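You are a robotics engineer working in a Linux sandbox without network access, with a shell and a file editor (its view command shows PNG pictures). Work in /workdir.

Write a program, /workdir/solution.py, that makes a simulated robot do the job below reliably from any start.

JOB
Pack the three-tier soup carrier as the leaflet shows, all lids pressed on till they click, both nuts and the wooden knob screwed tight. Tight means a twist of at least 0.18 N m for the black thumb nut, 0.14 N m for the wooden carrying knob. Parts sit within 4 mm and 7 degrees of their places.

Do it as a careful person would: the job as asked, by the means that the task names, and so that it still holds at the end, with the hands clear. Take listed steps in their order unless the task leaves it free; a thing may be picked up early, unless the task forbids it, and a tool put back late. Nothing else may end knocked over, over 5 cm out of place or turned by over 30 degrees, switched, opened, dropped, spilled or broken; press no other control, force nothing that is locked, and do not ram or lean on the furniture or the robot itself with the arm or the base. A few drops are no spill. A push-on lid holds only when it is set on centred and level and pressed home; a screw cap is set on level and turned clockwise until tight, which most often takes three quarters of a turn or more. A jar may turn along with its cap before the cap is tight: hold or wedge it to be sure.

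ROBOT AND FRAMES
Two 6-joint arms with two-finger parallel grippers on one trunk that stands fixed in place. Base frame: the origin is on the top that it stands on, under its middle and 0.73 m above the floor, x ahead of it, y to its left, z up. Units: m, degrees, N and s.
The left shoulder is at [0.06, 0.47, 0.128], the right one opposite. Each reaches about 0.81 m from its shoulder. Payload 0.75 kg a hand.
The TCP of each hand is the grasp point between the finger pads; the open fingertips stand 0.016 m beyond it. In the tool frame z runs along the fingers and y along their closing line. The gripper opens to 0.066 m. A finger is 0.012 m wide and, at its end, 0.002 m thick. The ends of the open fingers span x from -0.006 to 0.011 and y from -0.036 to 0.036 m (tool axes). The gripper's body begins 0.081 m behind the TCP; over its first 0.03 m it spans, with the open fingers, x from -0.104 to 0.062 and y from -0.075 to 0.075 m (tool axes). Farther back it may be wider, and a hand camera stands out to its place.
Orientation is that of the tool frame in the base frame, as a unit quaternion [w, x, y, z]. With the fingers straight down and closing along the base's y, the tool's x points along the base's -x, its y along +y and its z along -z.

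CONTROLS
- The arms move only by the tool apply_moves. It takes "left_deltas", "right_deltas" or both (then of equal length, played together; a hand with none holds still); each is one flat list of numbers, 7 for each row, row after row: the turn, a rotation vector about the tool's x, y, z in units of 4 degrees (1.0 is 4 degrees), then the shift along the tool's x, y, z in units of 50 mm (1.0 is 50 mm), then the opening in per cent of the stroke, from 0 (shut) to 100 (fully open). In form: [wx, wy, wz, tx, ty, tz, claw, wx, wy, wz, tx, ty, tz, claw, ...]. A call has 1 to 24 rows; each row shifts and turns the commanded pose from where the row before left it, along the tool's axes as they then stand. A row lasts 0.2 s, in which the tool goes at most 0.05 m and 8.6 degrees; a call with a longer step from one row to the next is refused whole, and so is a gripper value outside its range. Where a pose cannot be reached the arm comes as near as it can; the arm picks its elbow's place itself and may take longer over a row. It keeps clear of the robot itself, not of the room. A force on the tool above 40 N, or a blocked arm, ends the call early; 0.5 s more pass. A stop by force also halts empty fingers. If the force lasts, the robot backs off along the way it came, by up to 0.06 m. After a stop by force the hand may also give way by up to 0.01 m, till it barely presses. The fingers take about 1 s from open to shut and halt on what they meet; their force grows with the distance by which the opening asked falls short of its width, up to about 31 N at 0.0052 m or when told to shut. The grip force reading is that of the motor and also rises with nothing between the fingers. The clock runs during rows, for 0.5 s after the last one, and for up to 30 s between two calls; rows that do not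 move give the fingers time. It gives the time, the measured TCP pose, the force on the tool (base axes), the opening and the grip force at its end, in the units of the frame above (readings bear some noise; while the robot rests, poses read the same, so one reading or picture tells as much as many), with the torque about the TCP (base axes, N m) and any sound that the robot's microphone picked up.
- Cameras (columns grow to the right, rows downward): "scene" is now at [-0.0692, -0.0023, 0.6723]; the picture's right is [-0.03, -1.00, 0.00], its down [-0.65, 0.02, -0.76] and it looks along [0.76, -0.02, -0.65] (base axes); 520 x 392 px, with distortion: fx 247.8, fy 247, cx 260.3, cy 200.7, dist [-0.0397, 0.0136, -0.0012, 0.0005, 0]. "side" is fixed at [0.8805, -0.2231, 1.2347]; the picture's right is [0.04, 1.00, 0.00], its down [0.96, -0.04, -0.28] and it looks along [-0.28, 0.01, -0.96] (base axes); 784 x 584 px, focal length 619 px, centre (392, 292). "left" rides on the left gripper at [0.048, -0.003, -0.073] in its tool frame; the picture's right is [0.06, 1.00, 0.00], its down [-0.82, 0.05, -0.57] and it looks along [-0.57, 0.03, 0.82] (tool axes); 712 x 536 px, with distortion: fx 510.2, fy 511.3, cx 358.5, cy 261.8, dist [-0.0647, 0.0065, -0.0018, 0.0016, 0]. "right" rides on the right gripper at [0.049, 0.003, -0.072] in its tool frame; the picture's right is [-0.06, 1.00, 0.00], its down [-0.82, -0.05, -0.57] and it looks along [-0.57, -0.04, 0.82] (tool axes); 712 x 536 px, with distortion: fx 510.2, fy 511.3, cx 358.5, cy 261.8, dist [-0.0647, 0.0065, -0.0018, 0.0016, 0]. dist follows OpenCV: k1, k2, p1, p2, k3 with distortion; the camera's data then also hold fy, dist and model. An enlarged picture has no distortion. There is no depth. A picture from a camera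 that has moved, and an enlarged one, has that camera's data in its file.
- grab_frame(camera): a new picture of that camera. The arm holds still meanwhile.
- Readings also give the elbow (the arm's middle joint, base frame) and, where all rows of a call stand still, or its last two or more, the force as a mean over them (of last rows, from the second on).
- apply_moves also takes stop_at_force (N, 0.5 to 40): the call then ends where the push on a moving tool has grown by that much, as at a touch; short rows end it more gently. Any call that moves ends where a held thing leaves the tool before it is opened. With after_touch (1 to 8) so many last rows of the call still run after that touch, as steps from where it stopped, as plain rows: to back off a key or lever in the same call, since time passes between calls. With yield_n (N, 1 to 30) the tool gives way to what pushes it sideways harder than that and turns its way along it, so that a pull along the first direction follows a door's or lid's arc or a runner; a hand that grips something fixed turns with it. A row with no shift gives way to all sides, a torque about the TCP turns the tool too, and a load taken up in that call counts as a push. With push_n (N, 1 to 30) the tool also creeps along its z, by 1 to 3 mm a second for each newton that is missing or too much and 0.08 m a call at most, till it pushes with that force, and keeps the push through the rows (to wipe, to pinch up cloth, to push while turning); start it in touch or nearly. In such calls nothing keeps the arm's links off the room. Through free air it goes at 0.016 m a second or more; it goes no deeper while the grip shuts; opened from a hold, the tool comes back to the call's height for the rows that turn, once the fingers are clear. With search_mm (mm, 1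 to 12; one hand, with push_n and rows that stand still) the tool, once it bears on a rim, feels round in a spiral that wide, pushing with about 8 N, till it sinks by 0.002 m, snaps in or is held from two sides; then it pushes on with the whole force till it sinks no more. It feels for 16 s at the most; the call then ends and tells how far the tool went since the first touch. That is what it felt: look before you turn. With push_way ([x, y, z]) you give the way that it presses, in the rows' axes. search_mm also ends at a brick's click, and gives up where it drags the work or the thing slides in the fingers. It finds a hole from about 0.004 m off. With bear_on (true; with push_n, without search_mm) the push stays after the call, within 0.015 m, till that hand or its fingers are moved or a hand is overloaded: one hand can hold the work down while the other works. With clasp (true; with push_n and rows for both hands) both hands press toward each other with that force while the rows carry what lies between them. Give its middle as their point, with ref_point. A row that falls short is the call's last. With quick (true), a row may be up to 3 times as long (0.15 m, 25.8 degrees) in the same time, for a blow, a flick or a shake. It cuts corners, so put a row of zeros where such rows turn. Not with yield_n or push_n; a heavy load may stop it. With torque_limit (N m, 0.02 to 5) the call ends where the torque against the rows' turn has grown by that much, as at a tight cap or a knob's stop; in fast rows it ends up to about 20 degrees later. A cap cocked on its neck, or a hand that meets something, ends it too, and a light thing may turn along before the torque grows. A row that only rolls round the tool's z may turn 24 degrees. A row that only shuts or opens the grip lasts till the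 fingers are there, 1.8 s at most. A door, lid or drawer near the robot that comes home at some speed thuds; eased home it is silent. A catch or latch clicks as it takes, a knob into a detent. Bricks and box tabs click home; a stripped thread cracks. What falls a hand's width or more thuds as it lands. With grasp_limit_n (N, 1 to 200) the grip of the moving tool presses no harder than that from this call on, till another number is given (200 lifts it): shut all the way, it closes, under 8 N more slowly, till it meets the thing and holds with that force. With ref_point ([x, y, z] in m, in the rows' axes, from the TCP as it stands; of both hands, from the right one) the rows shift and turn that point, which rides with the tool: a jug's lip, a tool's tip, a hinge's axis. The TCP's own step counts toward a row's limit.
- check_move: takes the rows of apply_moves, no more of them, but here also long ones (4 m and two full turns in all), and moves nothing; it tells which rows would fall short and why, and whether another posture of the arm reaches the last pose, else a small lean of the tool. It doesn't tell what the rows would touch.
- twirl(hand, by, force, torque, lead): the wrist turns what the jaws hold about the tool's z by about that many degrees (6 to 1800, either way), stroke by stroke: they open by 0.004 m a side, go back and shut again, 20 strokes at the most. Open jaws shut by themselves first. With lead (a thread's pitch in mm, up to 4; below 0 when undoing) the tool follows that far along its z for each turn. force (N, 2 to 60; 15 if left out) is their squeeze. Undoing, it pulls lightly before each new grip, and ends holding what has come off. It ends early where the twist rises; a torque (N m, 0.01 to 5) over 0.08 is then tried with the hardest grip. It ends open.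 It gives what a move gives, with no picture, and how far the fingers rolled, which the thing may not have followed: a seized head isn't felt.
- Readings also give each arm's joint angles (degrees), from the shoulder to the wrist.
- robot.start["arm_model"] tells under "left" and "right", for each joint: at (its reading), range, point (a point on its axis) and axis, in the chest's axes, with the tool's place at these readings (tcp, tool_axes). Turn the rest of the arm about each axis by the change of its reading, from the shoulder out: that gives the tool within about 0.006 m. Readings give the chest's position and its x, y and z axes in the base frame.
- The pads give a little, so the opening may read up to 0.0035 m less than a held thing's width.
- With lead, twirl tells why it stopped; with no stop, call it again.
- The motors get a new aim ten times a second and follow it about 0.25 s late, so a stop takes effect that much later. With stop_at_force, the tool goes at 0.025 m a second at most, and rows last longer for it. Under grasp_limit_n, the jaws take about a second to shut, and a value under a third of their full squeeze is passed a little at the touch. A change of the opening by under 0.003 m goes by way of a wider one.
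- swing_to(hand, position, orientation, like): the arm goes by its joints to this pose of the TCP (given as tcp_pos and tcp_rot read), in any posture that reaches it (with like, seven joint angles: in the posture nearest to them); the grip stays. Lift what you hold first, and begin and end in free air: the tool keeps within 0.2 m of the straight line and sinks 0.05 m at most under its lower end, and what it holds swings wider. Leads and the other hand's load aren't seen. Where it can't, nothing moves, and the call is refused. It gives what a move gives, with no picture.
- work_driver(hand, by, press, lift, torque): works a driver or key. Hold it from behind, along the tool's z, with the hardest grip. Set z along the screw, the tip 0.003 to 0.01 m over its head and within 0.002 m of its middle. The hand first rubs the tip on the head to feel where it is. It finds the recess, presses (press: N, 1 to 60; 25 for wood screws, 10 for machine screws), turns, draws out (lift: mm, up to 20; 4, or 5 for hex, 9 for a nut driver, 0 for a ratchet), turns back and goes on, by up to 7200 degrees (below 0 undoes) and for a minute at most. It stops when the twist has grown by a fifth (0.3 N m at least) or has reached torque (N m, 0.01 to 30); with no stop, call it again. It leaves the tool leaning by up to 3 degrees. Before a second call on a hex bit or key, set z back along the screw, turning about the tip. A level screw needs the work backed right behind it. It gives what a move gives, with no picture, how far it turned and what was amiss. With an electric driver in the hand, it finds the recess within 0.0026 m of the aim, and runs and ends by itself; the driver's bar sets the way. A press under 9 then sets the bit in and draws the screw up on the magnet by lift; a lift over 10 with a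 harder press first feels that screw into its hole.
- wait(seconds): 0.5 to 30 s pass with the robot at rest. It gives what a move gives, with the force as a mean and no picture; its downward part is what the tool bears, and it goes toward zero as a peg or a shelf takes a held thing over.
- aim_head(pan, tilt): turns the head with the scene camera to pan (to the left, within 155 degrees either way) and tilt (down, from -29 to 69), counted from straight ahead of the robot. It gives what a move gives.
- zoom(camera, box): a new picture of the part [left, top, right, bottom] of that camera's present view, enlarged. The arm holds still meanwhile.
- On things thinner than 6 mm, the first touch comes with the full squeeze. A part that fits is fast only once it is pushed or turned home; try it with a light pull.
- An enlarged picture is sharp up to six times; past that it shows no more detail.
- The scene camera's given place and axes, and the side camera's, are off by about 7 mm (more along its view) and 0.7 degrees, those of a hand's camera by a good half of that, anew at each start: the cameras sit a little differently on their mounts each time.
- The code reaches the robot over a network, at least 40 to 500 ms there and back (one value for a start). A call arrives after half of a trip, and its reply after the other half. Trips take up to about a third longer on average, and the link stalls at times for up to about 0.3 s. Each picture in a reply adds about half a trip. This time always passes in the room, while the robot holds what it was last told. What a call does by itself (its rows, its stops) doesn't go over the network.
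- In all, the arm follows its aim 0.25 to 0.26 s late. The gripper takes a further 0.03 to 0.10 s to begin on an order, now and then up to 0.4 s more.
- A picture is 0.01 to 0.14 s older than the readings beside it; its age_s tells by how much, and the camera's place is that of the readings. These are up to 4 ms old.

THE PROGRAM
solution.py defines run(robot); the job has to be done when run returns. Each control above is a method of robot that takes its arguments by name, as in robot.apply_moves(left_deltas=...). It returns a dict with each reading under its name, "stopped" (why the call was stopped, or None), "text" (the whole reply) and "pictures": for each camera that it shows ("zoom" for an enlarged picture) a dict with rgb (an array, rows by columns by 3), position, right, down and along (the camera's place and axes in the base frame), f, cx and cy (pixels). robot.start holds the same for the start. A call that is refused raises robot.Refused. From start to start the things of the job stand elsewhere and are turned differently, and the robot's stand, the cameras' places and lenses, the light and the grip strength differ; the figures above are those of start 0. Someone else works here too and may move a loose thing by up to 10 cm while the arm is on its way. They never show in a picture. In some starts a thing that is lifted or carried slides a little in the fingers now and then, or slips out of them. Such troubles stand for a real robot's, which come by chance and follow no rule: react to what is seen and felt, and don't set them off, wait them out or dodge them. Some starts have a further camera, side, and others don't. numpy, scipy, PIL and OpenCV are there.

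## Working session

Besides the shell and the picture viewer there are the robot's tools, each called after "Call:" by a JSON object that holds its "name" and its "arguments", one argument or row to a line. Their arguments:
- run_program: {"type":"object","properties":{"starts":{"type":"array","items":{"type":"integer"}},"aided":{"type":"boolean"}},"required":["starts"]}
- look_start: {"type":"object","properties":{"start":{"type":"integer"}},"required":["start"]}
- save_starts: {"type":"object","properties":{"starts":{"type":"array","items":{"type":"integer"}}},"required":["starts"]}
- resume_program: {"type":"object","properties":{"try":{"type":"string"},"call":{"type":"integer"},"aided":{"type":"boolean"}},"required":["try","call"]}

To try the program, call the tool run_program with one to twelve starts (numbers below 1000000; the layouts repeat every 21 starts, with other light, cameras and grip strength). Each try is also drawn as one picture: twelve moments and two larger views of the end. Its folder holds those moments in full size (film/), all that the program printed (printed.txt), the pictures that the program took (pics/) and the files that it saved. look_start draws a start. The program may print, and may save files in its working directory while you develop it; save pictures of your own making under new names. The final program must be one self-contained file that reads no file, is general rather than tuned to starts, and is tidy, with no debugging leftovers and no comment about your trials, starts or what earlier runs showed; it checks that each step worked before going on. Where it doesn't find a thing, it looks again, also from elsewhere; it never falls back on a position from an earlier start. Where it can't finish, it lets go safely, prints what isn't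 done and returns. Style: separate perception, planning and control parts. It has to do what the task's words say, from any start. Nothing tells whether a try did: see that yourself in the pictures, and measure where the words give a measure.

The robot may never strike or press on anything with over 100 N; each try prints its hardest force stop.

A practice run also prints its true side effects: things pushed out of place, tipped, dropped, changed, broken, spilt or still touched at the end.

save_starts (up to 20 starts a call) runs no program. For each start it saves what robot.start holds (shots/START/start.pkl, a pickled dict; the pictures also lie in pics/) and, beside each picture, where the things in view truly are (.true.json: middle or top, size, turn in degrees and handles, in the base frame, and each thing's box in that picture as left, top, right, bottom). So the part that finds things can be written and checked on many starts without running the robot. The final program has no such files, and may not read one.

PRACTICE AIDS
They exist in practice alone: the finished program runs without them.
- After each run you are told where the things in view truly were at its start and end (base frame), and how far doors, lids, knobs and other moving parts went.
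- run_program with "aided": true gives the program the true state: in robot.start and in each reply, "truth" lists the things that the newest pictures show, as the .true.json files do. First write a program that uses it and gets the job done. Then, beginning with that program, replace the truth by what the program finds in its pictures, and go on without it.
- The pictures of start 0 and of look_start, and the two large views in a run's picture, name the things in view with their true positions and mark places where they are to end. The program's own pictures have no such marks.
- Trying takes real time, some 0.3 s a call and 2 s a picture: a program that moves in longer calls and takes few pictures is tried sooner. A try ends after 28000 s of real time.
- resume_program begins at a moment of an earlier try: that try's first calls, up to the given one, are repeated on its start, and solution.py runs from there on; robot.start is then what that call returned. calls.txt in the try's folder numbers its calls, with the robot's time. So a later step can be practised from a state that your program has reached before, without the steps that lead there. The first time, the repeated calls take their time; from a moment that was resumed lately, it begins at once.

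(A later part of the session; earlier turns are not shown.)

Call:
{"name": "run_program", "arguments": {
  "starts": [69,73,53,98,58,51,46,55,41,64]
}}

```text
start 69: the program ran to its end; ended at 1518 s after 946 calls; force stops 0; side effects: none; picture: runs/040_start69/film.png
truly, at the start (base frame, m): carrier frame middle [0.415, -0.015, 0.093], turned -4.0 degrees; blue tin middle [0.342, -0.394, 0.034], turned -128.0 degrees; green tin middle [0.557, -0.437, 0.034], turned -171.0 degrees; red soup tin middle [0.38, 0.437, 0.034], turned -175.0 degrees; mini roll middle [0.672, -0.154, 0.015], turned 122.0 degrees; mini roll middle [0.567, -0.007, 0.015], turned -84.0 degrees; mini roll middle [0.633, -0.042, 0.015], turned -127.0 degrees; mini roll middle [0.414, -0.154, 0.024], turned 90.0 degrees; chutney pot middle [0.575, 0.068, 0.015], turned -32.0 degrees; oil phial middle [0.608, 0.474, 0.028], turned 8.0 degrees; chutney pot middle [0.653, -0.32, 0.019], turned 92.0 degrees; oil phial middle [0.331, 0.275, 0.028], turned 88.0 degrees; carrier yoke middle [0.41, 0.175, 0.026], turned -179.0 degrees; carrier spoon middle [0.485, 0.251, 0.083], turned 91.0 degrees; chutney lid middle [0.431, -0.22, 0.017], turned -109.0 degrees; chutney lid middle [0.53, -0.183, 0.017], turned -165.0 degrees
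truly, at the end (base frame, m): carrier frame middle [0.377, -0.029, 0.093], turned -33.0 degrees; blue tin middle [0.375, -0.029, 0.033], turned 146.0 degrees; green tin middle [0.376, -0.029, 0.079], turned -34.0 degrees; red soup tin middle [0.377, -0.029, 0.125], turned -34.0 degrees; mini roll middle [0.672, -0.154, 0.015], turned 122.0 degrees; mini roll middle [0.567, -0.007, 0.015], turned -84.0 degrees; mini roll middle [0.633, -0.042, 0.015], turned -127.0 degrees; mini roll middle [0.414, -0.154, 0.024], turned 90.0 degrees; chutney pot middle [0.575, 0.068, 0.015], turned -32.0 degrees; oil phial middle [0.608, 0.474, 0.028], turned 8.0 degrees; chutney pot middle [0.653, -0.32, 0.019], turned 92.0 degrees; oil phial middle [0.331, 0.275, 0.028], turned 88.0 degrees; carrier yoke middle [0.377, -0.029, 0.179], turned 147.0 degrees; carrier spoon middle [0.334, -0.093, 0.082], turned 145.0 degrees; chutney lid middle [0.431, -0.22, 0.017], turned -109.0 degrees; chutney lid middle [0.53, -0.183, 0.017], turned -165.0 degrees
finished

start 73: the program ran to its end; ended at 1161 s after 774 calls; force stops 0; side effects: none; picture: runs/040_start73/film.png
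truly, at the start (base frame, m): carrier frame middle [0.519, -0.05, 0.093], turned -5.0 degrees; blue tin middle [0.447, -0.468, 0.034], turned 41.0 degrees; green tin middle [0.65, -0.496, 0.034], turned 177.0 degrees; red soup tin middle [0.391, 0.34, 0.034], turned -100.0 degrees; mini roll middle [0.391, -0.211, 0.024], turned 166.0 degrees; mini roll middle [0.383, -0.027, 0.015], turned 36.0 degrees; mini roll middle [0.467, -0.208, 0.024], turned 176.0 degrees; mini roll middle [0.247, -0.32, 0.015], turned 23.0 degrees; chutney pot middle [0.581, -0.289, 0.024], turned -27.0 degrees; oil phial middle [0.367, -0.093, 0.019], turned 141.0 degrees; chutney pot middle [0.705, -0.321, 0.021], turned 75.0 degrees; oil phial middle [0.373, 0.213, 0.028], turned 84.0 degrees; carrier yoke middle [0.465, 0.105, 0.026], turned -180.0 degrees; carrier spoon middle [0.541, 0.18, 0.083], turned 90.0 degrees; chutney lid middle [0.677, -0.009, 0.008], turned 106.0 degrees; chutney lid middle [0.676, -0.248, 0.017], turned 143.0 degrees
truly, at the end (base frame, m): carrier frame middle [0.406, -0.018, 0.093], turned -34.0 degrees; blue tin middle [0.407, -0.018, 0.033], turned -34.0 degrees; green tin middle [0.406, -0.018, 0.079], turned 145.0 degrees; red soup tin middle [0.405, -0.017, 0.125], turned -35.0 degrees; mini roll middle [0.391, -0.211, 0.024], turned 166.0 degrees; mini roll middle [0.458, 0.192, 0.024], turned 33.0 degrees; mini roll middle [0.467, -0.208, 0.024], turned 176.0 degrees; mini roll middle [0.247, -0.32, 0.015], turned 23.0 degrees; chutney pot middle [0.581, -0.289, 0.024], turned -27.0 degrees; oil phial middle [0.429, -0.312, 0.028], turned 80.0 degrees; chutney pot middle [0.706, -0.321, 0.021], turned 75.0 degrees; oil phial middle [0.373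, 0.213, 0.028], turned 84.0 degrees; carrier yoke middle [0.406, -0.017, 0.179], turned 146.0 degrees; carrier spoon middle [0.363, -0.08, 0.082], turned 144.0 degrees; chutney lid middle [0.677, -0.009, 0.008], turned 106.0 degrees; chutney lid middle [0.676, -0.248, 0.017], turned 143.0 degrees
finished

start 53: the program ran to its end; ended at 540 s after 378 calls; force stops 0; side effects: none; picture: runs/040_start53/film.png
truly, at the start (base frame, m): carrier frame middle [0.51, 0.05, 0.093], turned 90.0 degrees; blue tin middle [0.45, -0.336, 0.034], turned 90.0 degrees; green tin middle [0.674, -0.387, 0.034], turned 93.0 degrees; red soup tin middle [0.396, 0.463, 0.034], turned 4.0 degrees; mini roll middle [0.379, 0.015, 0.015], turned 42.0 degrees; mini roll middle [0.392, -0.131, 0.024], turned -129.0 degrees; mini roll middle [0.254, -0.179, 0.015], turned 150.0 degrees; mini roll middle [0.48, -0.131, 0.024], turned 90.0 degrees; chutney pot middle [0.561, -0.198, 0.024], turned 90.0 degrees; oil phial middle [0.585, 0.194, 0.028], turned 74.0 degrees; chutney pot middle [0.561, -0.13, 0.024], turned 90.0 degrees; oil phial middle [0.345, 0.253, 0.01], turned 88.0 degrees; carrier yoke middle [0.465, 0.205, 0.026], turned -180.0 degrees; carrier spoon middle [0.541, 0.28, 0.083], turned 90.0 degrees; chutney lid middle [0.641, -0.16, 0.017], turned 74.0 degrees; chutney lid middle [0.488, -0.204, 0.017], turned 32.0 degrees
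truly, at the end (base frame, m): carrier frame middle [0.426, -0.011, 0.093], turned 91.0 degrees; blue tin middle [0.426, -0.011, 0.033], turned 91.0 degrees; green tin middle [0.426, -0.011, 0.079], turned 91.0 degrees; red soup tin middle [0.426, -0.011, 0.125], turned -88.0 degrees; mini roll middle [0.333, -0.19, 0.015], turned 69.0 degrees; mini roll middle [0.392, -0.131, 0.024], turned -129.0 degrees; mini roll middle [0.254, -0.179, 0.015], turned 150.0 degrees; mini roll middle [0.48, -0.131, 0.024], turned 90.0 degrees; chutney pot middle [0.561, -0.198, 0.024], turned 90.0 degrees; oil phial middle [0.585, 0.194, 0.028], turned 74.0 degrees; chutney pot middle [0.561, -0.13, 0.024], turned 90.0 degrees; oil phial middle [0.345, 0.253, 0.01], turned 88.0 degrees; carrier yoke middle [0.427, -0.011, 0.179], turned 91.0 degrees; carrier spoon middle [0.497, -0.01, 0.082], turned 92.0 degrees; chutney lid middle [0.641, -0.16, 0.017], turned 74.0 degrees; chutney lid middle [0.488, -0.204, 0.017], turned 32.0 degrees
('too many')
                                       ^^^^^^^^^^^^^^^^^^^^^^^^^^
KeyError: 'too many'

start 98: the program ran to its end; ended at 895 s after 547 calls; force stops 0; side effects: none; picture: runs/040_start98/film.png
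truly, at the start (base frame, m): carrier frame middle [0.46, 0.05, 0.093], turned 90.0 degrees; blue tin middle [0.395, -0.31, 0.034], turned 90.0 degrees; green tin middle [0.615, -0.296, 0.034], turned 90.0 degrees; red soup tin middle [0.448, 0.473, 0.034], turned -87.0 degrees; mini roll middle [0.191, -0.207, 0.015], turned 72.0 degrees; mini roll middle [0.435, -0.146, 0.024], turned -167.0 degrees; mini roll middle [0.329, -0.003, 0.015], turned 48.0 degrees; mini roll middle [0.282, -0.254, 0.015], turned -55.0 degrees; chutney pot middle [0.512, -0.088, 0.024], turned -43.0 degrees; oil phial middle [0.318, 0.33, 0.028], turned 158.0 degrees; chutney pot middle [0.624, -0.041, 0.015], turned 26.0 degrees; oil phial middle [0.613, 0.118, 0.019], turned 157.0 degrees; carrier yoke middle [0.415, 0.205, 0.026], turned -180.0 degrees; carrier spoon middle [0.491, 0.28, 0.083], turned 90.0 degrees; chutney lid middle [0.526, -0.157, 0.017], turned -1.0 degrees; chutney lid middle [0.609, 0.047, 0.008], turned 132.0 degrees
truly, at the end (base frame, m): carrier frame middle [0.366, 0.085, 0.093], turned 60.0 degrees; blue tin middle [0.365, 0.084, 0.033], turned -120.0 degrees; green tin middle [0.365, 0.084, 0.079], turned -120.0 degrees; red soup tin middle [0.364, 0.085, 0.125], turned 60.0 degrees; mini roll middle [0.191, -0.207, 0.015], turned 72.0 degrees; mini roll middle [0.435, -0.146, 0.024], turned -167.0 degrees; mini roll middle [0.407, 0.303, 0.024], turned -160.0 degrees; mini roll middle [0.282, -0.254, 0.015], turned -55.0 degrees; chutney pot middle [0.512, -0.088, 0.024], turned -43.0 degrees; oil phial middle [0.318, 0.33, 0.028], turned 158.0 degrees; chutney pot middle [0.624, -0.041, 0.015], turned 26.0 degrees; oil phial middle [0.613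, 0.118, 0.019], turned 157.0 degrees; carrier yoke middle [0.366, 0.085, 0.179], turned -120.0 degrees; carrier spoon middle [0.427, 0.047, 0.082], turned 60.0 degrees; chutney lid middle [0.526, -0.157, 0.017], turned -1.0 degrees; chutney lid middle [0.609, 0.047, 0.008], turned 132.0 degrees
finished

start 58: the program ran to its end; ended at 538 s after 331 calls; force stops 0; side effects: none; picture: runs/040_start58/film.png
truly, at the start (base frame, m): carrier frame middle [0.413, -0.012, 0.093], turned 92.0 degrees; blue tin middle [0.381, -0.438, 0.034], turned 106.0 degrees; green tin middle [0.589, -0.391, 0.034], turned 168.0 degrees; red soup tin middle [0.409, 0.387, 0.034], turned 102.0 degrees; mini roll middle [0.428, -0.299, 0.024], turned 168.0 degrees; mini roll middle [0.417, -0.218, 0.024], turned 128.0 degrees; mini roll middle [0.273, -0.272, 0.015], turned 1.0 degrees; mini roll middle [0.517, -0.261, 0.024], turned 98.0 degrees; chutney pot middle [0.618, 0.054, 0.015], turned 151.0 degrees; oil phial middle [0.294, 0.326, 0.019], turned 35.0 degrees; chutney pot middle [0.347, -0.152, 0.024], turned -122.0 degrees; oil phial middle [0.321, 0.222, 0.028], turned -3.0 degrees; carrier yoke middle [0.391, 0.153, 0.025], turned -22.0 degrees; carrier spoon middle [0.496, 0.233, 0.083], turned 90.0 degrees; chutney lid middle [0.59, -0.223, 0.017], turned 90.0 degrees; chutney lid middle [0.588, -0.033, 0.008], turned 94.0 degrees
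truly, at the end (base frame, m): carrier frame middle [0.355, -0.034, 0.093], turned 148.0 degrees; blue tin middle [0.354, -0.035, 0.033], turned -32.0 degrees; green tin middle [0.355, -0.035, 0.079], turned 148.0 degrees; red soup tin middle [0.356, -0.035, 0.125], turned 148.0 degrees; mini roll middle [0.428, -0.299, 0.024], turned 168.0 degrees; mini roll middle [0.417, -0.218, 0.024], turned 128.0 degrees; mini roll middle [0.273, -0.272, 0.015], turned 1.0 degrees; mini roll middle [0.517, -0.261, 0.024], turned 98.0 degrees; chutney pot middle [0.618, 0.054, 0.015], turned 151.0 degrees; oil phial middle [0.294, 0.326, 0.019], turned 35.0 degrees; chutney pot middle [0.347, -0.152, 0.024], turned -121.0 degrees; oil phial middle [0.321, 0.222, 0.028], turned -3.0 degrees; carrier yoke middle [0.356, -0.034, 0.179], turned -32.0 degrees; carrier spoon middle [0.394, 0.026, 0.082], turned 148.0 degrees; chutney lid middle [0.59, -0.223, 0.017], turned 90.0 degrees; chutney lid middle [0.588, -0.033, 0.008], turned 94.0 degrees
('too many')
                                       ^^^^^^^^^^^^^^^^^^^^^^^^^^
KeyError: 'too many'

start 51: the program ran to its end; ended at 1016 s after 545 calls; force stops 0; side effects: none; picture: runs/040_start51/film.png
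truly, at the start (base frame, m): carrier frame middle [0.52, 0.012, 0.093], turned 90.0 degrees; blue tin middle [0.348, -0.362, 0.032], turned 156.0 degrees; green tin middle [0.655, -0.427, 0.034], turned -178.0 degrees; red soup tin middle [0.377, 0.387, 0.034], turned 83.0 degrees; mini roll middle [0.402, -0.221, 0.024], turned 90.0 degrees; mini roll middle [0.383, -0.026, 0.015], turned 169.0 degrees; mini roll middle [0.476, -0.237, 0.024], turned 95.0 degrees; mini roll middle [0.679, -0.036, 0.015], turned -129.0 degrees; chutney pot middle [0.507, -0.437, 0.024], turned 49.0 degrees; oil phial middle [0.686, 0.032, 0.019], turned 146.0 degrees; chutney pot middle [0.549, -0.179, 0.024], turned -65.0 degrees; oil phial middle [0.505, 0.218, 0.028], turned 95.0 degrees; carrier yoke middle [0.465, 0.155, 0.026], turned 180.0 degrees; carrier spoon middle [0.542, 0.23, 0.083], turned 90.0 degrees; chutney lid middle [0.702, -0.287, 0.015], turned 165.0 degrees; chutney lid middle [0.482, -0.136, 0.017], turned -176.0 degrees
truly, at the end (base frame, m): carrier frame middle [0.419, -0.035, 0.093], turned 146.0 degrees; blue tin middle [0.418, -0.035, 0.033], turned -34.0 degrees; green tin middle [0.418, -0.035, 0.079], turned 146.0 degrees; red soup tin middle [0.418, -0.036, 0.125], turned 145.0 degrees; mini roll middle [0.402, -0.221, 0.024], turned 90.0 degrees; mini roll middle [0.543, -0.326, 0.024], turned 140.0 degrees; mini roll middle [0.476, -0.237, 0.024], turned 95.0 degrees; mini roll middle [0.679, -0.036, 0.015], turned -129.0 degrees; chutney pot middle [0.507, -0.437, 0.024], turned 49.0 degrees; oil phial middle [0.686, 0.032, 0.019], turned 146.0 degrees; chutney pot middle [0.549, -0.179, 0.024], turned -65.0 degrees; oil phial middle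 [0.505, 0.218, 0.028], turned 95.0 degrees; carrier yoke middle [0.419, -0.036, 0.179], turned 146.0 degrees; carrier spoon middle [0.46, 0.027, 0.082], turned 143.0 degrees; chutney lid middle [0.702, -0.287, 0.015], turned 165.0 degrees; chutney lid middle [0.482, -0.136, 0.017], turned -176.0 degrees
finished

start 46: the program ran to its end; ended at 874 s after 619 calls; force stops 0; side effects: none; picture: runs/040_start46/film.png
truly, at the start (base frame, m): carrier frame middle [0.531, -0.066, 0.093], turned -84.0 degrees; blue tin middle [0.326, -0.458, 0.034], turned -29.0 degrees; green tin middle [0.612, -0.442, 0.034], turned 72.0 degrees; red soup tin middle [0.354, 0.353, 0.034], turned -44.0 degrees; mini roll middle [0.373, -0.283, 0.024], turned 86.0 degrees; mini roll middle [0.461, -0.332, 0.024], turned -9.0 degrees; mini roll middle [0.386, -0.013, 0.015], turned -6.0 degrees; mini roll middle [0.356, -0.088, 0.015], turned -16.0 degrees; chutney pot middle [0.526, -0.294, 0.024], turned 86.0 degrees; oil phial middle [0.673, 0.391, 0.019], turned -164.0 degrees; chutney pot middle [0.53, -0.227, 0.024], turned 86.0 degrees; oil phial middle [0.548, 0.27, 0.028], turned 137.0 degrees; carrier yoke middle [0.415, 0.105, 0.026], turned 180.0 degrees; carrier spoon middle [0.492, 0.18, 0.083], turned 90.0 degrees; chutney lid middle [0.382, -0.22, 0.017], turned -18.0 degrees; chutney lid middle [0.615, -0.232, 0.017], turned 86.0 degrees
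truly, at the end (base frame, m): carrier frame middle [0.38, -0.094, 0.093], turned -53.0 degrees; blue tin middle [0.38, -0.095, 0.033], turned 127.0 degrees; green tin middle [0.38, -0.095, 0.079], turned 127.0 degrees; red soup tin middle [0.38, -0.094, 0.125], turned -54.0 degrees; mini roll middle [0.373, -0.283, 0.024], turned 86.0 degrees; mini roll middle [0.461, -0.332, 0.024], turned -9.0 degrees; mini roll middle [0.464, -0.253, 0.024], turned -50.0 degrees; mini roll middle [0.463, -0.433, 0.024], turned -76.0 degrees; chutney pot middle [0.526, -0.294, 0.024], turned 86.0 degrees; oil phial middle [0.673, 0.391, 0.019], turned -164.0 degrees; chutney pot middle [0.53, -0.227, 0.024], turned 86.0 degrees; oil phial middle [0.548, 0.27, 0.028], turned 137.0 degrees; carrier yoke middle [0.379, -0.094, 0.179], turned 127.0 degrees; carrier spoon middle [0.319, -0.14, 0.082], turned 126.0 degrees; chutney lid middle [0.382, -0.22, 0.017], turned -18.0 degrees; chutney lid middle [0.615, -0.232, 0.017], turned 86.0 degrees
finished

start 55: the program ran to its end; ended at 788 s after 597 calls; force stops 0; side effects: none; picture: runs/040_start55/film.png
truly, at the start (base frame, m): carrier frame middle [0.411, -0.037, 0.093], turned -92.0 degrees; blue tin middle [0.36, -0.485, 0.034], turned -35.0 degrees; green tin middle [0.598, -0.481, 0.034], turned 170.0 degrees; red soup tin middle [0.327, 0.349, 0.034], turned -149.0 degrees; mini roll middle [0.273, -0.326, 0.015], turned 100.0 degrees; mini roll middle [0.382, -0.287, 0.024], turned -28.0 degrees; mini roll middle [0.597, -0.214, 0.024], turned 132.0 degrees; mini roll middle [0.498, -0.224, 0.024], turned 131.0 degrees; chutney pot middle [0.633, -0.07, 0.015], turned -80.0 degrees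; oil phial middle [0.532, 0.196, 0.028], turned 19.0 degrees; chutney pot middle [0.625, -0.138, 0.015], turned -169.0 degrees; oil phial middle [0.246, 0.198, 0.019], turned 153.0 degrees; carrier yoke middle [0.466, 0.103, 0.026], turned 9.0 degrees; carrier spoon middle [0.492, 0.18, 0.083], turned 90.0 degrees; chutney lid middle [0.65, -0.363, 0.016], turned 0.0 degrees; chutney lid middle [0.557, -0.02, 0.008], turned 88.0 degrees
truly, at the end (base frame, m): carrier frame middle [0.395, -0.098, 0.093], turned -62.0 degrees; blue tin middle [0.394, -0.098, 0.033], turned 118.0 degrees; green tin middle [0.394, -0.099, 0.079], turned -62.0 degrees; red soup tin middle [0.395, -0.098, 0.125], turned -63.0 degrees; mini roll middle [0.273, -0.326, 0.015], turned 100.0 degrees; mini roll middle [0.382, -0.287, 0.024], turned -28.0 degrees; mini roll middle [0.597, -0.214, 0.024], turned 132.0 degrees; mini roll middle [0.498, -0.224, 0.024], turned 131.0 degrees; chutney pot middle [0.633, -0.07, 0.015], turned -80.0 degrees; oil phial middle [0.532, 0.196, 0.028], turned 19.0 degrees; chutney pot middle [0.625, -0.138, 0.015], turned -169.0 degrees; oil phial middle [0.246, 0.198, 0.019], turned 153.0 degrees; carrier yoke middle [0.396, -0.098, 0.179], turned -62.0 degrees; carrier spoon middle [0.329, -0.132, 0.082], turned 120.0 degrees; chutney lid middle [0.65, -0.363, 0.016], turned 0.0 degrees; chutney lid middle [0.557, -0.02, 0.008], turned 88.0 degrees
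finished

start 41: the program ran to its end; ended at 805 s after 581 calls; force stops 0; side effects: none; picture: runs/040_start41/film.png
truly, at the start (base frame, m): carrier frame middle [0.542, 0.004, 0.093], turned -77.0 degrees; blue tin middle [0.419, -0.438, 0.034], turned -5.0 degrees; green tin middle [0.606, -0.385, 0.034], turned 87.0 degrees; red soup tin middle [0.367, 0.404, 0.034], turned -68.0 degrees; mini roll middle [0.429, -0.324, 0.024], turned -177.0 degrees; mini roll middle [0.472, -0.162, 0.024], turned 180.0 degrees; mini roll middle [0.381, 0.0, 0.015], turned 22.0 degrees; mini roll middle [0.355, -0.295, 0.02], turned 137.0 degrees; chutney pot middle [0.462, -0.261, 0.024], turned 58.0 degrees; oil phial middle [0.676, 0.203, 0.028], turned -94.0 degrees; chutney pot middle [0.707, -0.399, 0.019], turned 99.0 degrees; oil phial middle [0.49, 0.285, 0.028], turned -20.0 degrees; carrier yoke middle [0.465, 0.155, 0.026], turned 180.0 degrees; carrier spoon middle [0.542, 0.23, 0.083], turned 90.0 degrees; chutney lid middle [0.628, -0.193, 0.017], turned 129.0 degrees; chutney lid middle [0.552, -0.222, 0.017], turned 83.0 degrees
truly, at the end (base frame, m): carrier frame middle [0.41, -0.046, 0.093], turned -77.0 degrees; blue tin middle [0.411, -0.047, 0.033], turned 103.0 degrees; green tin middle [0.41, -0.047, 0.079], turned 103.0 degrees; red soup tin middle [0.411, -0.047, 0.125], turned 104.0 degrees; mini roll middle [0.429, -0.324, 0.024], turned -177.0 degrees; mini roll middle [0.472, -0.162, 0.024], turned 180.0 degrees; mini roll middle [0.4, -0.207, 0.024], turned -7.0 degrees; mini roll middle [0.355, -0.295, 0.02], turned 137.0 degrees; chutney pot middle [0.462, -0.261, 0.024], turned 58.0 degrees;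 oil phial middle [0.676, 0.203, 0.028], turned -94.0 degrees; chutney pot middle [0.707, -0.399, 0.019], turned 99.0 degrees; oil phial middle [0.49, 0.285, 0.028], turned -20.0 degrees; carrier yoke middle [0.41, -0.046, 0.179], turned 103.0 degrees; carrier spoon middle [0.334, -0.064, 0.082], turned 104.0 degrees; chutney lid middle [0.628, -0.193, 0.017], turned 129.0 degrees; chutney lid middle [0.552, -0.222, 0.017], turned 83.0 degrees
finished

start 64: the program ran to its end; ended at 640 s after 423 calls; force stops 0; side effects: none; picture: runs/040_start64/film.png
truly, at the start (base frame, m): carrier frame middle [0.457, -0.067, 0.093], turned 88.0 degrees; blue tin middle [0.358, -0.437, 0.034], turned 163.0 degrees; green tin middle [0.561, -0.42, 0.034], turned 90.0 degrees; red soup tin middle [0.316, 0.367, 0.034], turned -119.0 degrees; mini roll middle [0.233, -0.304, 0.015], turned 171.0 degrees; mini roll middle [0.433, -0.231, 0.024], turned 28.0 degrees; mini roll middle [0.456, -0.316, 0.024], turned 93.0 degrees; mini roll middle [0.584, -0.096, 0.015], turned 2.0 degrees; chutney pot middle [0.661, -0.388, 0.02], turned -6.0 degrees; oil phial middle [0.589, 0.029, 0.019], turned -104.0 degrees; chutney pot middle [0.653, -0.071, 0.015], turned 102.0 degrees; oil phial middle [0.44, 0.32, 0.028], turned 115.0 degrees; carrier yoke middle [0.415, 0.105, 0.026], turned -180.0 degrees; carrier spoon middle [0.491, 0.18, 0.083], turned 90.0 degrees; chutney lid middle [0.568, -0.29, 0.017], turned 95.0 degrees; chutney lid middle [0.659, -0.147, 0.008], turned 1.0 degrees
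truly, at the end (base frame, m): carrier frame middle [0.392, -0.091, 0.093], turned 119.0 degrees; blue tin middle [0.391, -0.093, 0.033], turned -61.0 degrees; green tin middle [0.391, -0.093, 0.079], turned 119.0 degrees; red soup tin middle [0.391, -0.092, 0.125], turned -61.0 degrees; mini roll middle [0.233, -0.304, 0.015], turned 171.0 degrees; mini roll middle [0.433, -0.231, 0.024], turned 28.0 degrees; mini roll middle [0.456, -0.316, 0.024], turned 93.0 degrees; mini roll middle [0.584, -0.096, 0.015], turned 2.0 degrees; chutney pot middle [0.662, -0.388, 0.02], turned -6.0 degrees; oil phial middle [0.589, 0.029, 0.019], turned -104.0 degrees; chutney pot middle [0.653, -0.071, 0.015], turned 102.0 degrees; oil phial middle [0.44, 0.32, 0.028], turned 115.0 degrees; carrier yoke middle [0.392, -0.092, 0.179], turned 119.0 degrees; carrier spoon middle [0.453, -0.057, 0.082], turned 118.0 degrees; chutney lid middle [0.568, -0.29, 0.017], turned 95.0 degrees; chutney lid middle [0.659, -0.147, 0.008], turned 1.0 degrees
('too many')
                                       ^^^^^^^^^^^^^^^^^^^^^^^^^^
KeyError: 'too many'
```

```bash
cd /workdir && ls runs | grep ^040 && for s in 69 73 53 98 58 51 46 55 41 64; do echo "== $s"; grep -E "TRIAL|INHAND|UNABLE|leant|REFUSED|too many|finished" runs/040_start$s/log.txt | cut -c1-170 | tail -22; done
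```

```text
040_start41
040_start46
040_start51
040_start53
040_start55
040_start58
040_start64
040_start69
040_start73
040_start98
== 69
780 1242s   INHAND [0.5 1.6 1.3 0.2 -0.0 -1.6] [0.4 0.3 0.3]
785 1245s   INHAND [0.6 1.9 1.5 0.5 0.1 -0.3] [0.4 0.4 0.5]
805 1280s   INHAND [-1.6 -1.9 0.0 -0.5 0.1 1.4] [0.5 0.5 0.6]
811 1298s   INHAND [-1.9 -2.5 -0.3 -0.9 0.0 3.0] [0.3 0.3 0.3]
816 1307s   INHAND [-1.5 -2.7 -0.4 -0.9 -0.2 4.7] [0.4 0.3 0.3]
821 1318s   INHAND [-1.7 -3.1 -0.5 -1.1 -0.1 4.4] [0.2 0.3 0.2]
827 1323s   INHAND [3.2 -8.6 0.4 -3.2 -1.8 4.7] [0.4 2.6 0.3]
833 1334s   INHAND [-1.6 -4.4 -3.6 0.7 -0.8 9.1] [1.0 0.7 1.2]
837 1342s   INHAND [-1.3 -3.0 -0.5 -0.7 -0.2 8.1] [0.3 0.3 0.3]
850 1355s   INHAND [1.3 -8.9 -0.0 -3.1 -0.8 10.5] [0.7 2.5 0.4]
858 1362s   INHAND [9.3 -7.5 1.8 -1.5 -2.3 -0.5] [0.6 0.5 0.4]
862 1371s   INHAND [-1.4 -3.5 -0.2 1.0 1.2 -6.9] [0.5 1.6 0.4]
862 1371s UNABLE there is no room for the arm as the spoon lies in the hand ['grope', 'f', 'pass_gate', 'hover']
869 1392s   INHAND [-3.0 -2.9 0.1 -0.5 1.8 -1.0] [1.1 5.2 2.6]
874 1401s   INHAND [-1.2 -2.7 0.1 -0.6 0.3 -2.8] [0.7 0.5 0.5]
879 1411s   INHAND [-0.9 -3.4 -0.1 -1.1 0.1 -1.4] [0.3 0.3 0.3]
888 1419s   INHAND [-0.9 -4.0 0.0 -1.4 -0.1 0.0] [0.4 0.4 0.5]
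911 1457s   INHAND [0.7 2.4 -0.2 0.7 -0.3 0.5] [0.5 0.5 0.6]
916 1470s   INHAND [1.0 3.0 -0.3 1.1 -0.2 2.2] [0.3 0.3 0.3]
921 1479s   INHAND [0.7 3.6 -0.3 1.5 0.1 1.4] [0.4 0.3 0.2]
925 1485s   INHAND [0.5 3.8 -0.6 1.6 0.2 1.7] [0.3 0.3 0.2]
932 1491s   INHAND [0.6 4.3 0.6 1.9 0.2 2.8] [0.3 0.4 0.4]
== 73
605 911s   INHAND [0.1 7.2 2.0 2.5 -0.2 -0.8] [0.5 0.4 0.5]
611 923s   INHAND [0.2 6.6 2.2 2.2 -0.3 -0.2] [0.6 0.3 0.4]
616 931s   INHAND [0.5 7.0 2.0 2.4 -0.4 -2.5] [0.4 0.3 0.3]
623 936s   INHAND [0.2 7.2 2.2 2.5 -0.3 -4.0] [0.6 0.5 0.4]
634 952s TRIAL 130 frame
644 965s   INHAND [2.5 5.9 -0.9 1.8 -1.1 -1.3] [0.5 0.5 0.6]
649 983s   INHAND [2.4 7.9 0.4 2.9 -0.9 0.3] [0.3 0.3 0.3]
654 991s   INHAND [2.1 7.8 0.7 3.0 -0.6 0.5] [0.4 0.3 0.2]
658 995s   INHAND [2.2 8.3 0.5 3.2 -0.6 0.7] [0.3 0.3 0.2]
667 1002s   INHAND [2.2 8.9 0.6 3.5 -0.6 1.4] [0.3 0.3 0.3]
679 1019s TRIAL 130 spoon holder
689 1032s   INHAND [0.2 8.1 -1.6 3.3 -0.6 -4.1] [0.3 0.4 0.3]
695 1048s   INHAND [0.5 9.5 -1.3 3.7 -0.8 -2.1] [0.5 0.4 0.5]
701 1060s   INHAND [0.7 9.2 -1.1 3.4 -0.9 -1.3] [0.6 0.3 0.4]
706 1068s   INHAND [0.8 10.2 -1.1 3.8 -1.0 -2.9] [0.4 0.3 0.3]
716 1075s   INHAND [0.7 11.4 -1.0 4.3 -0.9 -4.1] [0.6 0.5 0.4]
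725 1090s TRIAL 124 frame
735 1103s   INHAND [1.9 5.5 -1.9 1.8 -0.2 0.3] [0.5 0.4 0.6]
740 1118s   INHAND [1.6 6.0 -2.2 2.2 -0.0 1.7] [0.3 0.3 0.3]
745 1125s   INHAND [1.2 5.9 -2.0 2.2 0.3 1.4] [0.4 0.3 0.3]
749 1130s   INHAND [1.4 6.2 -2.4 2.3 0.2 1.6] [0.3 0.3 0.2]
763 1141s   INHAND [1.0 6.8 -2.9 2.6 0.3 2.1] [0.3 0.3 0.3]
== 53
294 443s UNABLE stopped in row 8 (left hand): the held thing left the tool; the commanded pose is now the measured one ['insert', 'travel', 'follow', 'play_through']
336 490s TRIAL 124 frame
346 504s   INHAND [0.9 2.4 -1.1 0.5 -0.5 -1.0] [0.4 0.5 0.5]
350 509s   INHAND [0.9 2.2 -0.7 0.7 -0.0 -0.5] [0.4 0.9 0.3]
355 516s   INHAND [0.5 2.7 -1.1 0.9 0.2 -0.3] [0.4 0.8 0.3]
359 520s   INHAND [0.7 3.0 -1.0 1.2 0.1 -0.8] [0.3 0.6 0.3]
367 525s   INHAND [1.0 3.1 -1.0 1.3 -0.2 1.4] [0.4 3.1 0.6]
378 540s TRIAL 124 spoon holder
378 540s UNABLE no hand can take the spoon ['f', 'fill', 'bring', 'plan_move']
378 540s UNABLE no hand can take the spoon ['f', 'fill', 'bring', 'plan_move']
378 540s UNABLE no hand can take the spoon ['f', 'fill', 'bring', 'plan_move']
378 540s UNABLE no hand can take the spoon ['f', 'fill', 'bring', 'plan_move']
378 540s UNABLE no hand can take the spoon ['f', 'fill', 'bring', 'plan_move']
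378 540s UNABLE no hand can take the spoon ['f', 'fill', 'bring', 'plan_move']
    if S.unables>getattr(S,'most',99): raise KeyError('too many')
KeyError: 'too many'
== 98
385 671s   INHAND [-2.2 7.1 -0.6 2.2 1.6 -0.1] [0.5 0.4 0.3]
390 679s   INHAND [-2.5 7.8 -0.6 2.7 1.7 0.7] [0.3 0.3 0.2]
398 685s   INHAND [-2.6 8.4 -0.3 3.2 1.8 1.7] [0.4 0.5 0.4]
408 701s TRIAL 119 frame
418 714s   INHAND [2.0 -0.8 1.7 -1.1 -0.2 0.7] [0.4 0.5 0.4]
422 719s   INHAND [1.7 -1.4 1.4 -1.2 0.0 3.1] [0.3 0.8 0.3]
427 726s   INHAND [0.4 -2.1 1.0 -1.5 0.5 2.9] [0.3 0.5 0.2]
432 734s   INHAND [0.7 -1.9 1.0 -1.3 0.4 3.2] [0.3 0.4 0.2]
439 739s   INHAND [1.0 -1.5 1.0 -1.1 0.4 3.5] [1.0 1.5 0.4]
448 754s TRIAL 119 spoon holder
456 768s UNABLE stopped in row 10 (left hand): the held thing left the tool; the commanded pose is now the measured one ['take', 'lift', 'follow', 'play_through']
476 796s   INHAND [2.5 -5.3 -1.1 -1.8 -0.7 1.3] [0.3 0.8 0.3]
480 801s   INHAND [2.4 -5.7 -1.1 -1.9 -0.6 0.3] [0.3 0.4 0.4]
486 811s   INHAND [1.9 -5.6 -0.7 -1.6 -0.4 -1.4] [0.5 0.4 0.3]
491 820s   INHAND [1.9 -6.3 -0.6 -2.1 -0.4 -0.5] [0.3 0.3 0.2]
496 823s   INHAND [1.9 -6.9 -0.5 -2.5 -0.4 0.5] [0.4 0.5 0.4]
508 841s TRIAL 130 frame
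518 854s   INHAND [1.4 3.8 0.3 1.0 -0.4 0.7] [0.4 0.5 0.4]
522 859s   INHAND [0.7 4.4 0.5 1.4 -0.0 2.0] [0.3 0.7 0.3]
527 866s   INHAND [-0.4 5.1 0.2 1.5 0.3 0.5] [0.4 0.7 0.2]
531 872s   INHAND [-0.2 5.6 0.2 1.8 0.3 0.8] [0.3 0.5 0.2]
537 876s   INHAND [-0.1 5.8 0.3 2.0 0.4 1.5] [0.5 1.4 0.4]
== 58
286 464s TRIAL 124 frame
296 479s   INHAND [-0.2 2.9 0.7 0.7 -0.0 0.6] [0.4 0.4 0.5]
300 483s   INHAND [-0.6 2.9 1.1 0.7 0.4 1.6] [1.0 0.4 0.7]
305 491s   INHAND [0.2 3.7 1.2 1.1 0.1 1.6] [0.4 0.3 0.3]
311 507s   INHAND [-0.1 3.6 1.1 1.1 0.3 1.8] [0.3 0.3 0.2]
317 511s   INHAND [-0.6 3.9 0.5 1.4 0.5 0.8] [0.4 0.3 0.3]
329 536s TRIAL 124 spoon holder
331 538s UNABLE there is no room or reach for the hand at the spoon ['fill', 'bring', 'f', 'take']
331 538s UNABLE no hand can take the spoon ['f', 'fill', 'bring', 'plan_move']
331 538s UNABLE no hand can take the spoon ['f', 'fill', 'bring', 'plan_move']
331 538s UNABLE no hand can take the spoon ['f', 'fill', 'bring', 'plan_move']
331 538s UNABLE no hand can take the spoon ['f', 'fill', 'bring', 'plan_move']
331 538s UNABLE no hand can take the spoon ['f', 'fill', 'bring', 'plan_move']
    if S.unables>getattr(S,'most',99): raise KeyError('too many')
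KeyError: 'too many'
== 51
367 712s   INHAND [0.9 6.8 1.2 2.4 -0.6 -0.4] [0.4 0.5 0.5]
372 722s   INHAND [1.6 6.2 1.4 2.0 -1.0 -3.3] [0.6 0.4 0.4]
376 728s   INHAND [1.3 7.6 1.2 2.6 -0.9 -2.2] [0.3 0.3 0.3]
384 736s   INHAND [0.6 8.4 1.4 3.0 -0.6 -1.5] [0.4 0.5 0.4]
395 756s TRIAL 130 frame
408 774s   INHAND [0.6 5.0 0.9 1.6 0.3 -0.7] [0.5 0.5 0.6]
412 780s   INHAND [0.3 5.3 1.0 1.8 0.6 0.1] [1.4 0.4 0.7]
418 797s   INHAND [0.2 6.3 1.2 2.4 0.6 2.7] [1.0 0.3 0.7]
424 814s   INHAND [0.2 6.9 1.3 2.7 0.5 2.8] [0.3 0.3 0.3]
442 834s   INHAND [1.1 4.5 2.6 1.7 -0.2 2.7] [0.4 0.4 0.4]
453 855s TRIAL 130 spoon holder
463 870s   INHAND [0.8 8.3 -0.5 3.2 0.7 3.3] [1.5 0.4 1.1]
467 877s   INHAND [0.1 8.4 0.7 3.1 1.0 1.1] [0.4 0.5 0.5]
472 886s   INHAND [0.6 8.3 1.0 2.9 0.7 -1.6] [0.6 0.4 0.4]
476 892s   INHAND [0.4 9.3 0.9 3.3 0.7 -0.6] [0.3 0.3 0.3]
483 899s   INHAND [0.3 9.5 0.7 3.5 0.8 -0.0] [0.4 0.5 0.4]
492 918s TRIAL 124 frame
502 932s   INHAND [0.4 2.7 0.8 0.6 0.2 -0.2] [0.5 0.5 0.6]
506 939s   INHAND [-0.0 2.6 0.7 0.7 0.6 0.5] [1.4 0.4 0.7]
512 956s   INHAND [0.0 3.5 0.7 1.3 0.5 3.0] [0.8 0.3 0.7]
519 975s   INHAND [-0.1 3.6 1.1 1.3 0.5 3.2] [0.3 0.3 0.2]
535 992s   INHAND [0.0 3.9 1.2 1.4 0.5 3.9] [0.4 0.4 0.4]
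== 46
424 627s   INHAND [-0.1 9.1 0.5 3.5 -0.3 0.3] [0.3 0.4 0.3]
430 638s   INHAND [-0.0 9.3 1.0 3.6 -0.3 1.6] [0.6 0.3 0.3]
435 649s   INHAND [-0.5 11.5 0.7 4.3 -0.2 0.9] [0.3 0.3 0.3]
449 658s   INHAND [-0.2 12.0 1.4 4.7 -0.3 -0.1] [0.3 0.4 0.4]
458 672s TRIAL 124 frame
468 684s   INHAND [1.3 3.2 -0.3 0.9 -0.4 0.9] [0.4 0.4 0.3]
473 692s   INHAND [1.2 4.3 -0.5 1.3 -0.4 0.2] [0.3 0.3 0.3]
478 698s   INHAND [0.2 4.4 -0.3 1.5 -0.1 1.8] [0.4 0.4 0.3]
482 702s   INHAND [0.5 4.5 -0.6 1.5 -0.0 1.2] [0.3 0.3 0.2]
497 712s   INHAND [0.8 5.2 -0.3 1.8 -0.1 0.2] [0.3 0.4 0.4]
507 725s TRIAL 124 spoon holder
521 740s   INHAND [-0.5 8.8 -0.2 3.3 0.6 -1.2] [0.3 0.4 0.4]
526 748s   INHAND [-0.1 9.8 -0.6 3.8 0.2 -0.2] [0.3 0.4 0.4]
532 759s   INHAND [0.5 9.6 -0.3 3.7 0.0 0.7] [0.6 0.3 0.3]
537 769s   INHAND [0.0 11.7 -0.6 4.5 0.1 0.2] [0.3 0.3 0.3]
545 773s   INHAND [-0.2 12.6 -0.1 4.9 0.2 -0.2] [0.3 0.4 0.4]
555 788s TRIAL 119 frame
565 800s   INHAND [1.3 0.7 1.2 -0.2 0.4 0.5] [0.4 0.4 0.3]
570 808s   INHAND [1.3 1.2 0.9 -0.1 0.2 0.4] [0.3 0.3 0.3]
577 824s   INHAND [0.7 1.8 0.6 0.5 0.4 2.1] [0.4 0.4 0.3]
582 836s   INHAND [1.4 2.0 0.5 0.5 0.0 2.0] [0.3 0.3 0.2]
601 849s   INHAND [1.9 2.3 1.2 0.6 0.0 0.6] [0.3 0.4 0.4]
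== 55
445 606s   INHAND [0.2 4.9 0.0 1.9 0.6 -0.4] [0.3 0.4 0.4]
450 613s   INHAND [-1.7 6.6 -0.1 2.4 1.1 -0.2] [0.4 0.4 0.3]
455 620s   INHAND [-0.9 5.9 0.1 1.8 0.5 -8.0] [1.2 0.9 0.8]
459 624s   INHAND [-7.4 9.4 -4.6 3.4 3.0 -0.7] [0.6 1.8 1.0]
464 626s   INHAND [-2.1 8.0 -2.3 3.1 1.1 -0.5] [0.4 0.4 0.5]
467 629s UNABLE the left hand is held up ['insert', 'f', 'settle', 'expect']
474 638s   INHAND [-11.2 6.3 1.0 2.4 4.9 -0.6] [0.4 0.4 0.4]
479 645s   INHAND [-11.5 6.7 1.4 2.3 5.2 -2.9] [0.6 0.4 0.4]
483 648s   INHAND [-11.3 6.5 1.4 2.3 5.1 -1.7] [0.3 0.3 0.3]
489 651s   INHAND [-11.0 6.4 3.4 2.3 4.9 -0.8] [0.4 0.4 0.4]
498 664s TRIAL 130 frame
508 677s   INHAND [13.3 4.1 0.6 1.2 -4.7 0.2] [0.8 2.7 0.8]
511 685s UNABLE the left hand is held up ['insert', 'travel', 'follow', 'expect']
518 695s   INHAND [2.3 8.0 -2.5 2.7 -0.3 2.0] [0.4 0.4 0.5]
523 703s   INHAND [2.0 7.7 0.2 2.0 -0.4 -5.6] [1.2 0.9 0.8]
527 706s   INHAND [1.4 7.9 0.2 3.1 -0.1 1.1] [0.6 1.7 1.0]
533 709s   INHAND [1.7 8.0 1.0 3.2 0.2 1.5] [0.4 0.4 0.4]
554 736s   INHAND [-1.9 -5.6 0.3 -1.9 -0.1 1.3] [0.4 0.4 0.4]
559 743s   INHAND [-2.6 -6.0 0.4 -2.3 -0.1 1.5] [0.3 0.3 0.3]
564 751s   INHAND [-2.3 -5.9 0.9 -2.5 -0.5 1.4] [0.3 0.3 0.3]
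568 757s   INHAND [-2.9 -6.5 0.5 -2.7 -0.4 0.8] [0.2 0.3 0.2]
585 768s   INHAND [-4.9 -6.8 -0.1 -3.1 0.1 -0.3] [0.3 0.4 0.4]
== 41
411 602s   INHAND [0.6 1.3 -1.4 0.1 -0.3 0.4] [0.3 0.3 0.3]
416 609s   INHAND [1.0 1.1 -1.4 0.0 -0.5 0.1] [0.4 0.2 0.3]
421 618s   INHAND [0.8 1.5 -1.4 0.3 -0.4 0.3] [0.3 0.3 0.2]
428 622s   INHAND [0.7 1.9 -1.3 0.6 -0.3 1.1] [0.3 0.4 0.4]
438 635s TRIAL 119 spoon holder
451 649s   INHAND [-3.0 4.6 1.7 1.6 1.1 0.7] [0.3 0.4 0.3]
456 657s   INHAND [-2.3 6.1 1.6 2.0 0.9 -0.4] [0.4 0.4 0.4]
461 665s   INHAND [-2.2 5.5 1.6 1.7 0.8 -2.9] [0.6 0.4 0.3]
466 674s   INHAND [-2.4 7.0 1.5 2.4 1.0 -2.0] [0.3 0.3 0.2]
472 677s   INHAND [-2.5 6.8 1.7 2.6 1.0 -0.2] [0.3 0.4 0.4]
483 692s TRIAL 130 frame
493 704s   INHAND [1.4 5.0 1.4 1.5 0.1 0.8] [0.4 0.5 0.4]
498 712s   INHAND [0.0 5.5 1.1 1.9 0.7 0.9] [0.3 0.3 0.3]
503 719s   INHAND [0.5 6.0 1.4 2.0 0.5 0.5] [0.4 0.2 0.3]
508 728s   INHAND [0.5 6.7 1.3 2.3 0.5 0.2] [0.3 0.3 0.2]
522 738s   INHAND [-0.4 7.4 1.7 2.7 0.9 0.1] [0.3 0.3 0.3]
527 745s   INHAND [-0.4 7.9 1.2 3.0 1.0 0.8] [0.3 0.3 0.3]
532 753s   INHAND [-0.5 8.3 1.1 3.1 1.0 0.9] [0.3 0.3 0.3]
551 767s   INHAND [-0.8 8.6 1.2 3.2 1.1 0.9] [0.3 0.3 0.3]
557 776s   INHAND [-1.9 8.2 1.3 3.1 1.6 1.3] [0.3 0.3 0.3]
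561 780s   INHAND [-2.1 8.5 1.1 3.2 1.6 0.3] [0.3 0.3 0.2]
571 787s   INHAND [-1.9 9.0 1.1 3.4 1.6 -0.5] [0.3 0.3 0.4]
== 64
312 488s   INHAND [-1.4 5.4 -1.6 2.1 1.1 2.9] [0.9 2.9 0.6]
326 507s TRIAL 119 spoon holder
338 520s   INHAND [0.1 8.8 1.3 3.3 0.1 -0.9] [1.1 1.1 0.4]
342 525s   INHAND [-1.0 9.6 1.2 3.8 0.3 -0.4] [0.4 0.4 0.3]
348 534s   INHAND [-0.6 10.3 1.2 3.9 0.1 -1.9] [0.5 0.3 0.4]
352 540s   INHAND [-0.7 10.9 1.3 4.2 0.1 -1.2] [0.3 0.3 0.3]
357 542s   INHAND [-0.6 11.1 1.9 4.5 0.2 -1.0] [0.4 0.5 0.4]
366 555s TRIAL 130 frame
377 568s   INHAND [0.1 9.2 0.8 3.5 -0.1 -0.2] [0.4 0.5 0.4]
381 572s   INHAND [-3.8 12.3 0.2 4.7 1.7 -0.4] [1.0 0.9 0.4]
388 589s   INHAND [-4.0 14.2 -0.4 5.7 1.8 3.4] [0.6 0.8 0.3]
396 612s   INHAND [-5.1 13.6 -0.5 5.5 2.4 3.4] [0.3 0.6 0.3]
409 621s   INHAND [-5.8 13.5 -1.1 5.6 2.9 3.6] [0.6 1.7 0.4]
421 638s TRIAL 130 spoon holder
423 640s UNABLE there is no room or reach for the hand at the spoon ['fill', 'bring', 'f', 'take']
423 640s UNABLE no hand can take the spoon ['f', 'fill', 'bring', 'plan_move']
423 640s UNABLE no hand can take the spoon ['f', 'fill', 'bring', 'plan_move']
423 640s UNABLE no hand can take the spoon ['f', 'fill', 'bring', 'plan_move']
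423 640s UNABLE no hand can take the spoon ['f', 'fill', 'bring', 'plan_move']
423 640s UNABLE no hand can take the spoon ['f', 'fill', 'bring', 'plan_move']
    if S.unables>getattr(S,'most',99): raise KeyError('too many')
KeyError: 'too many'
```

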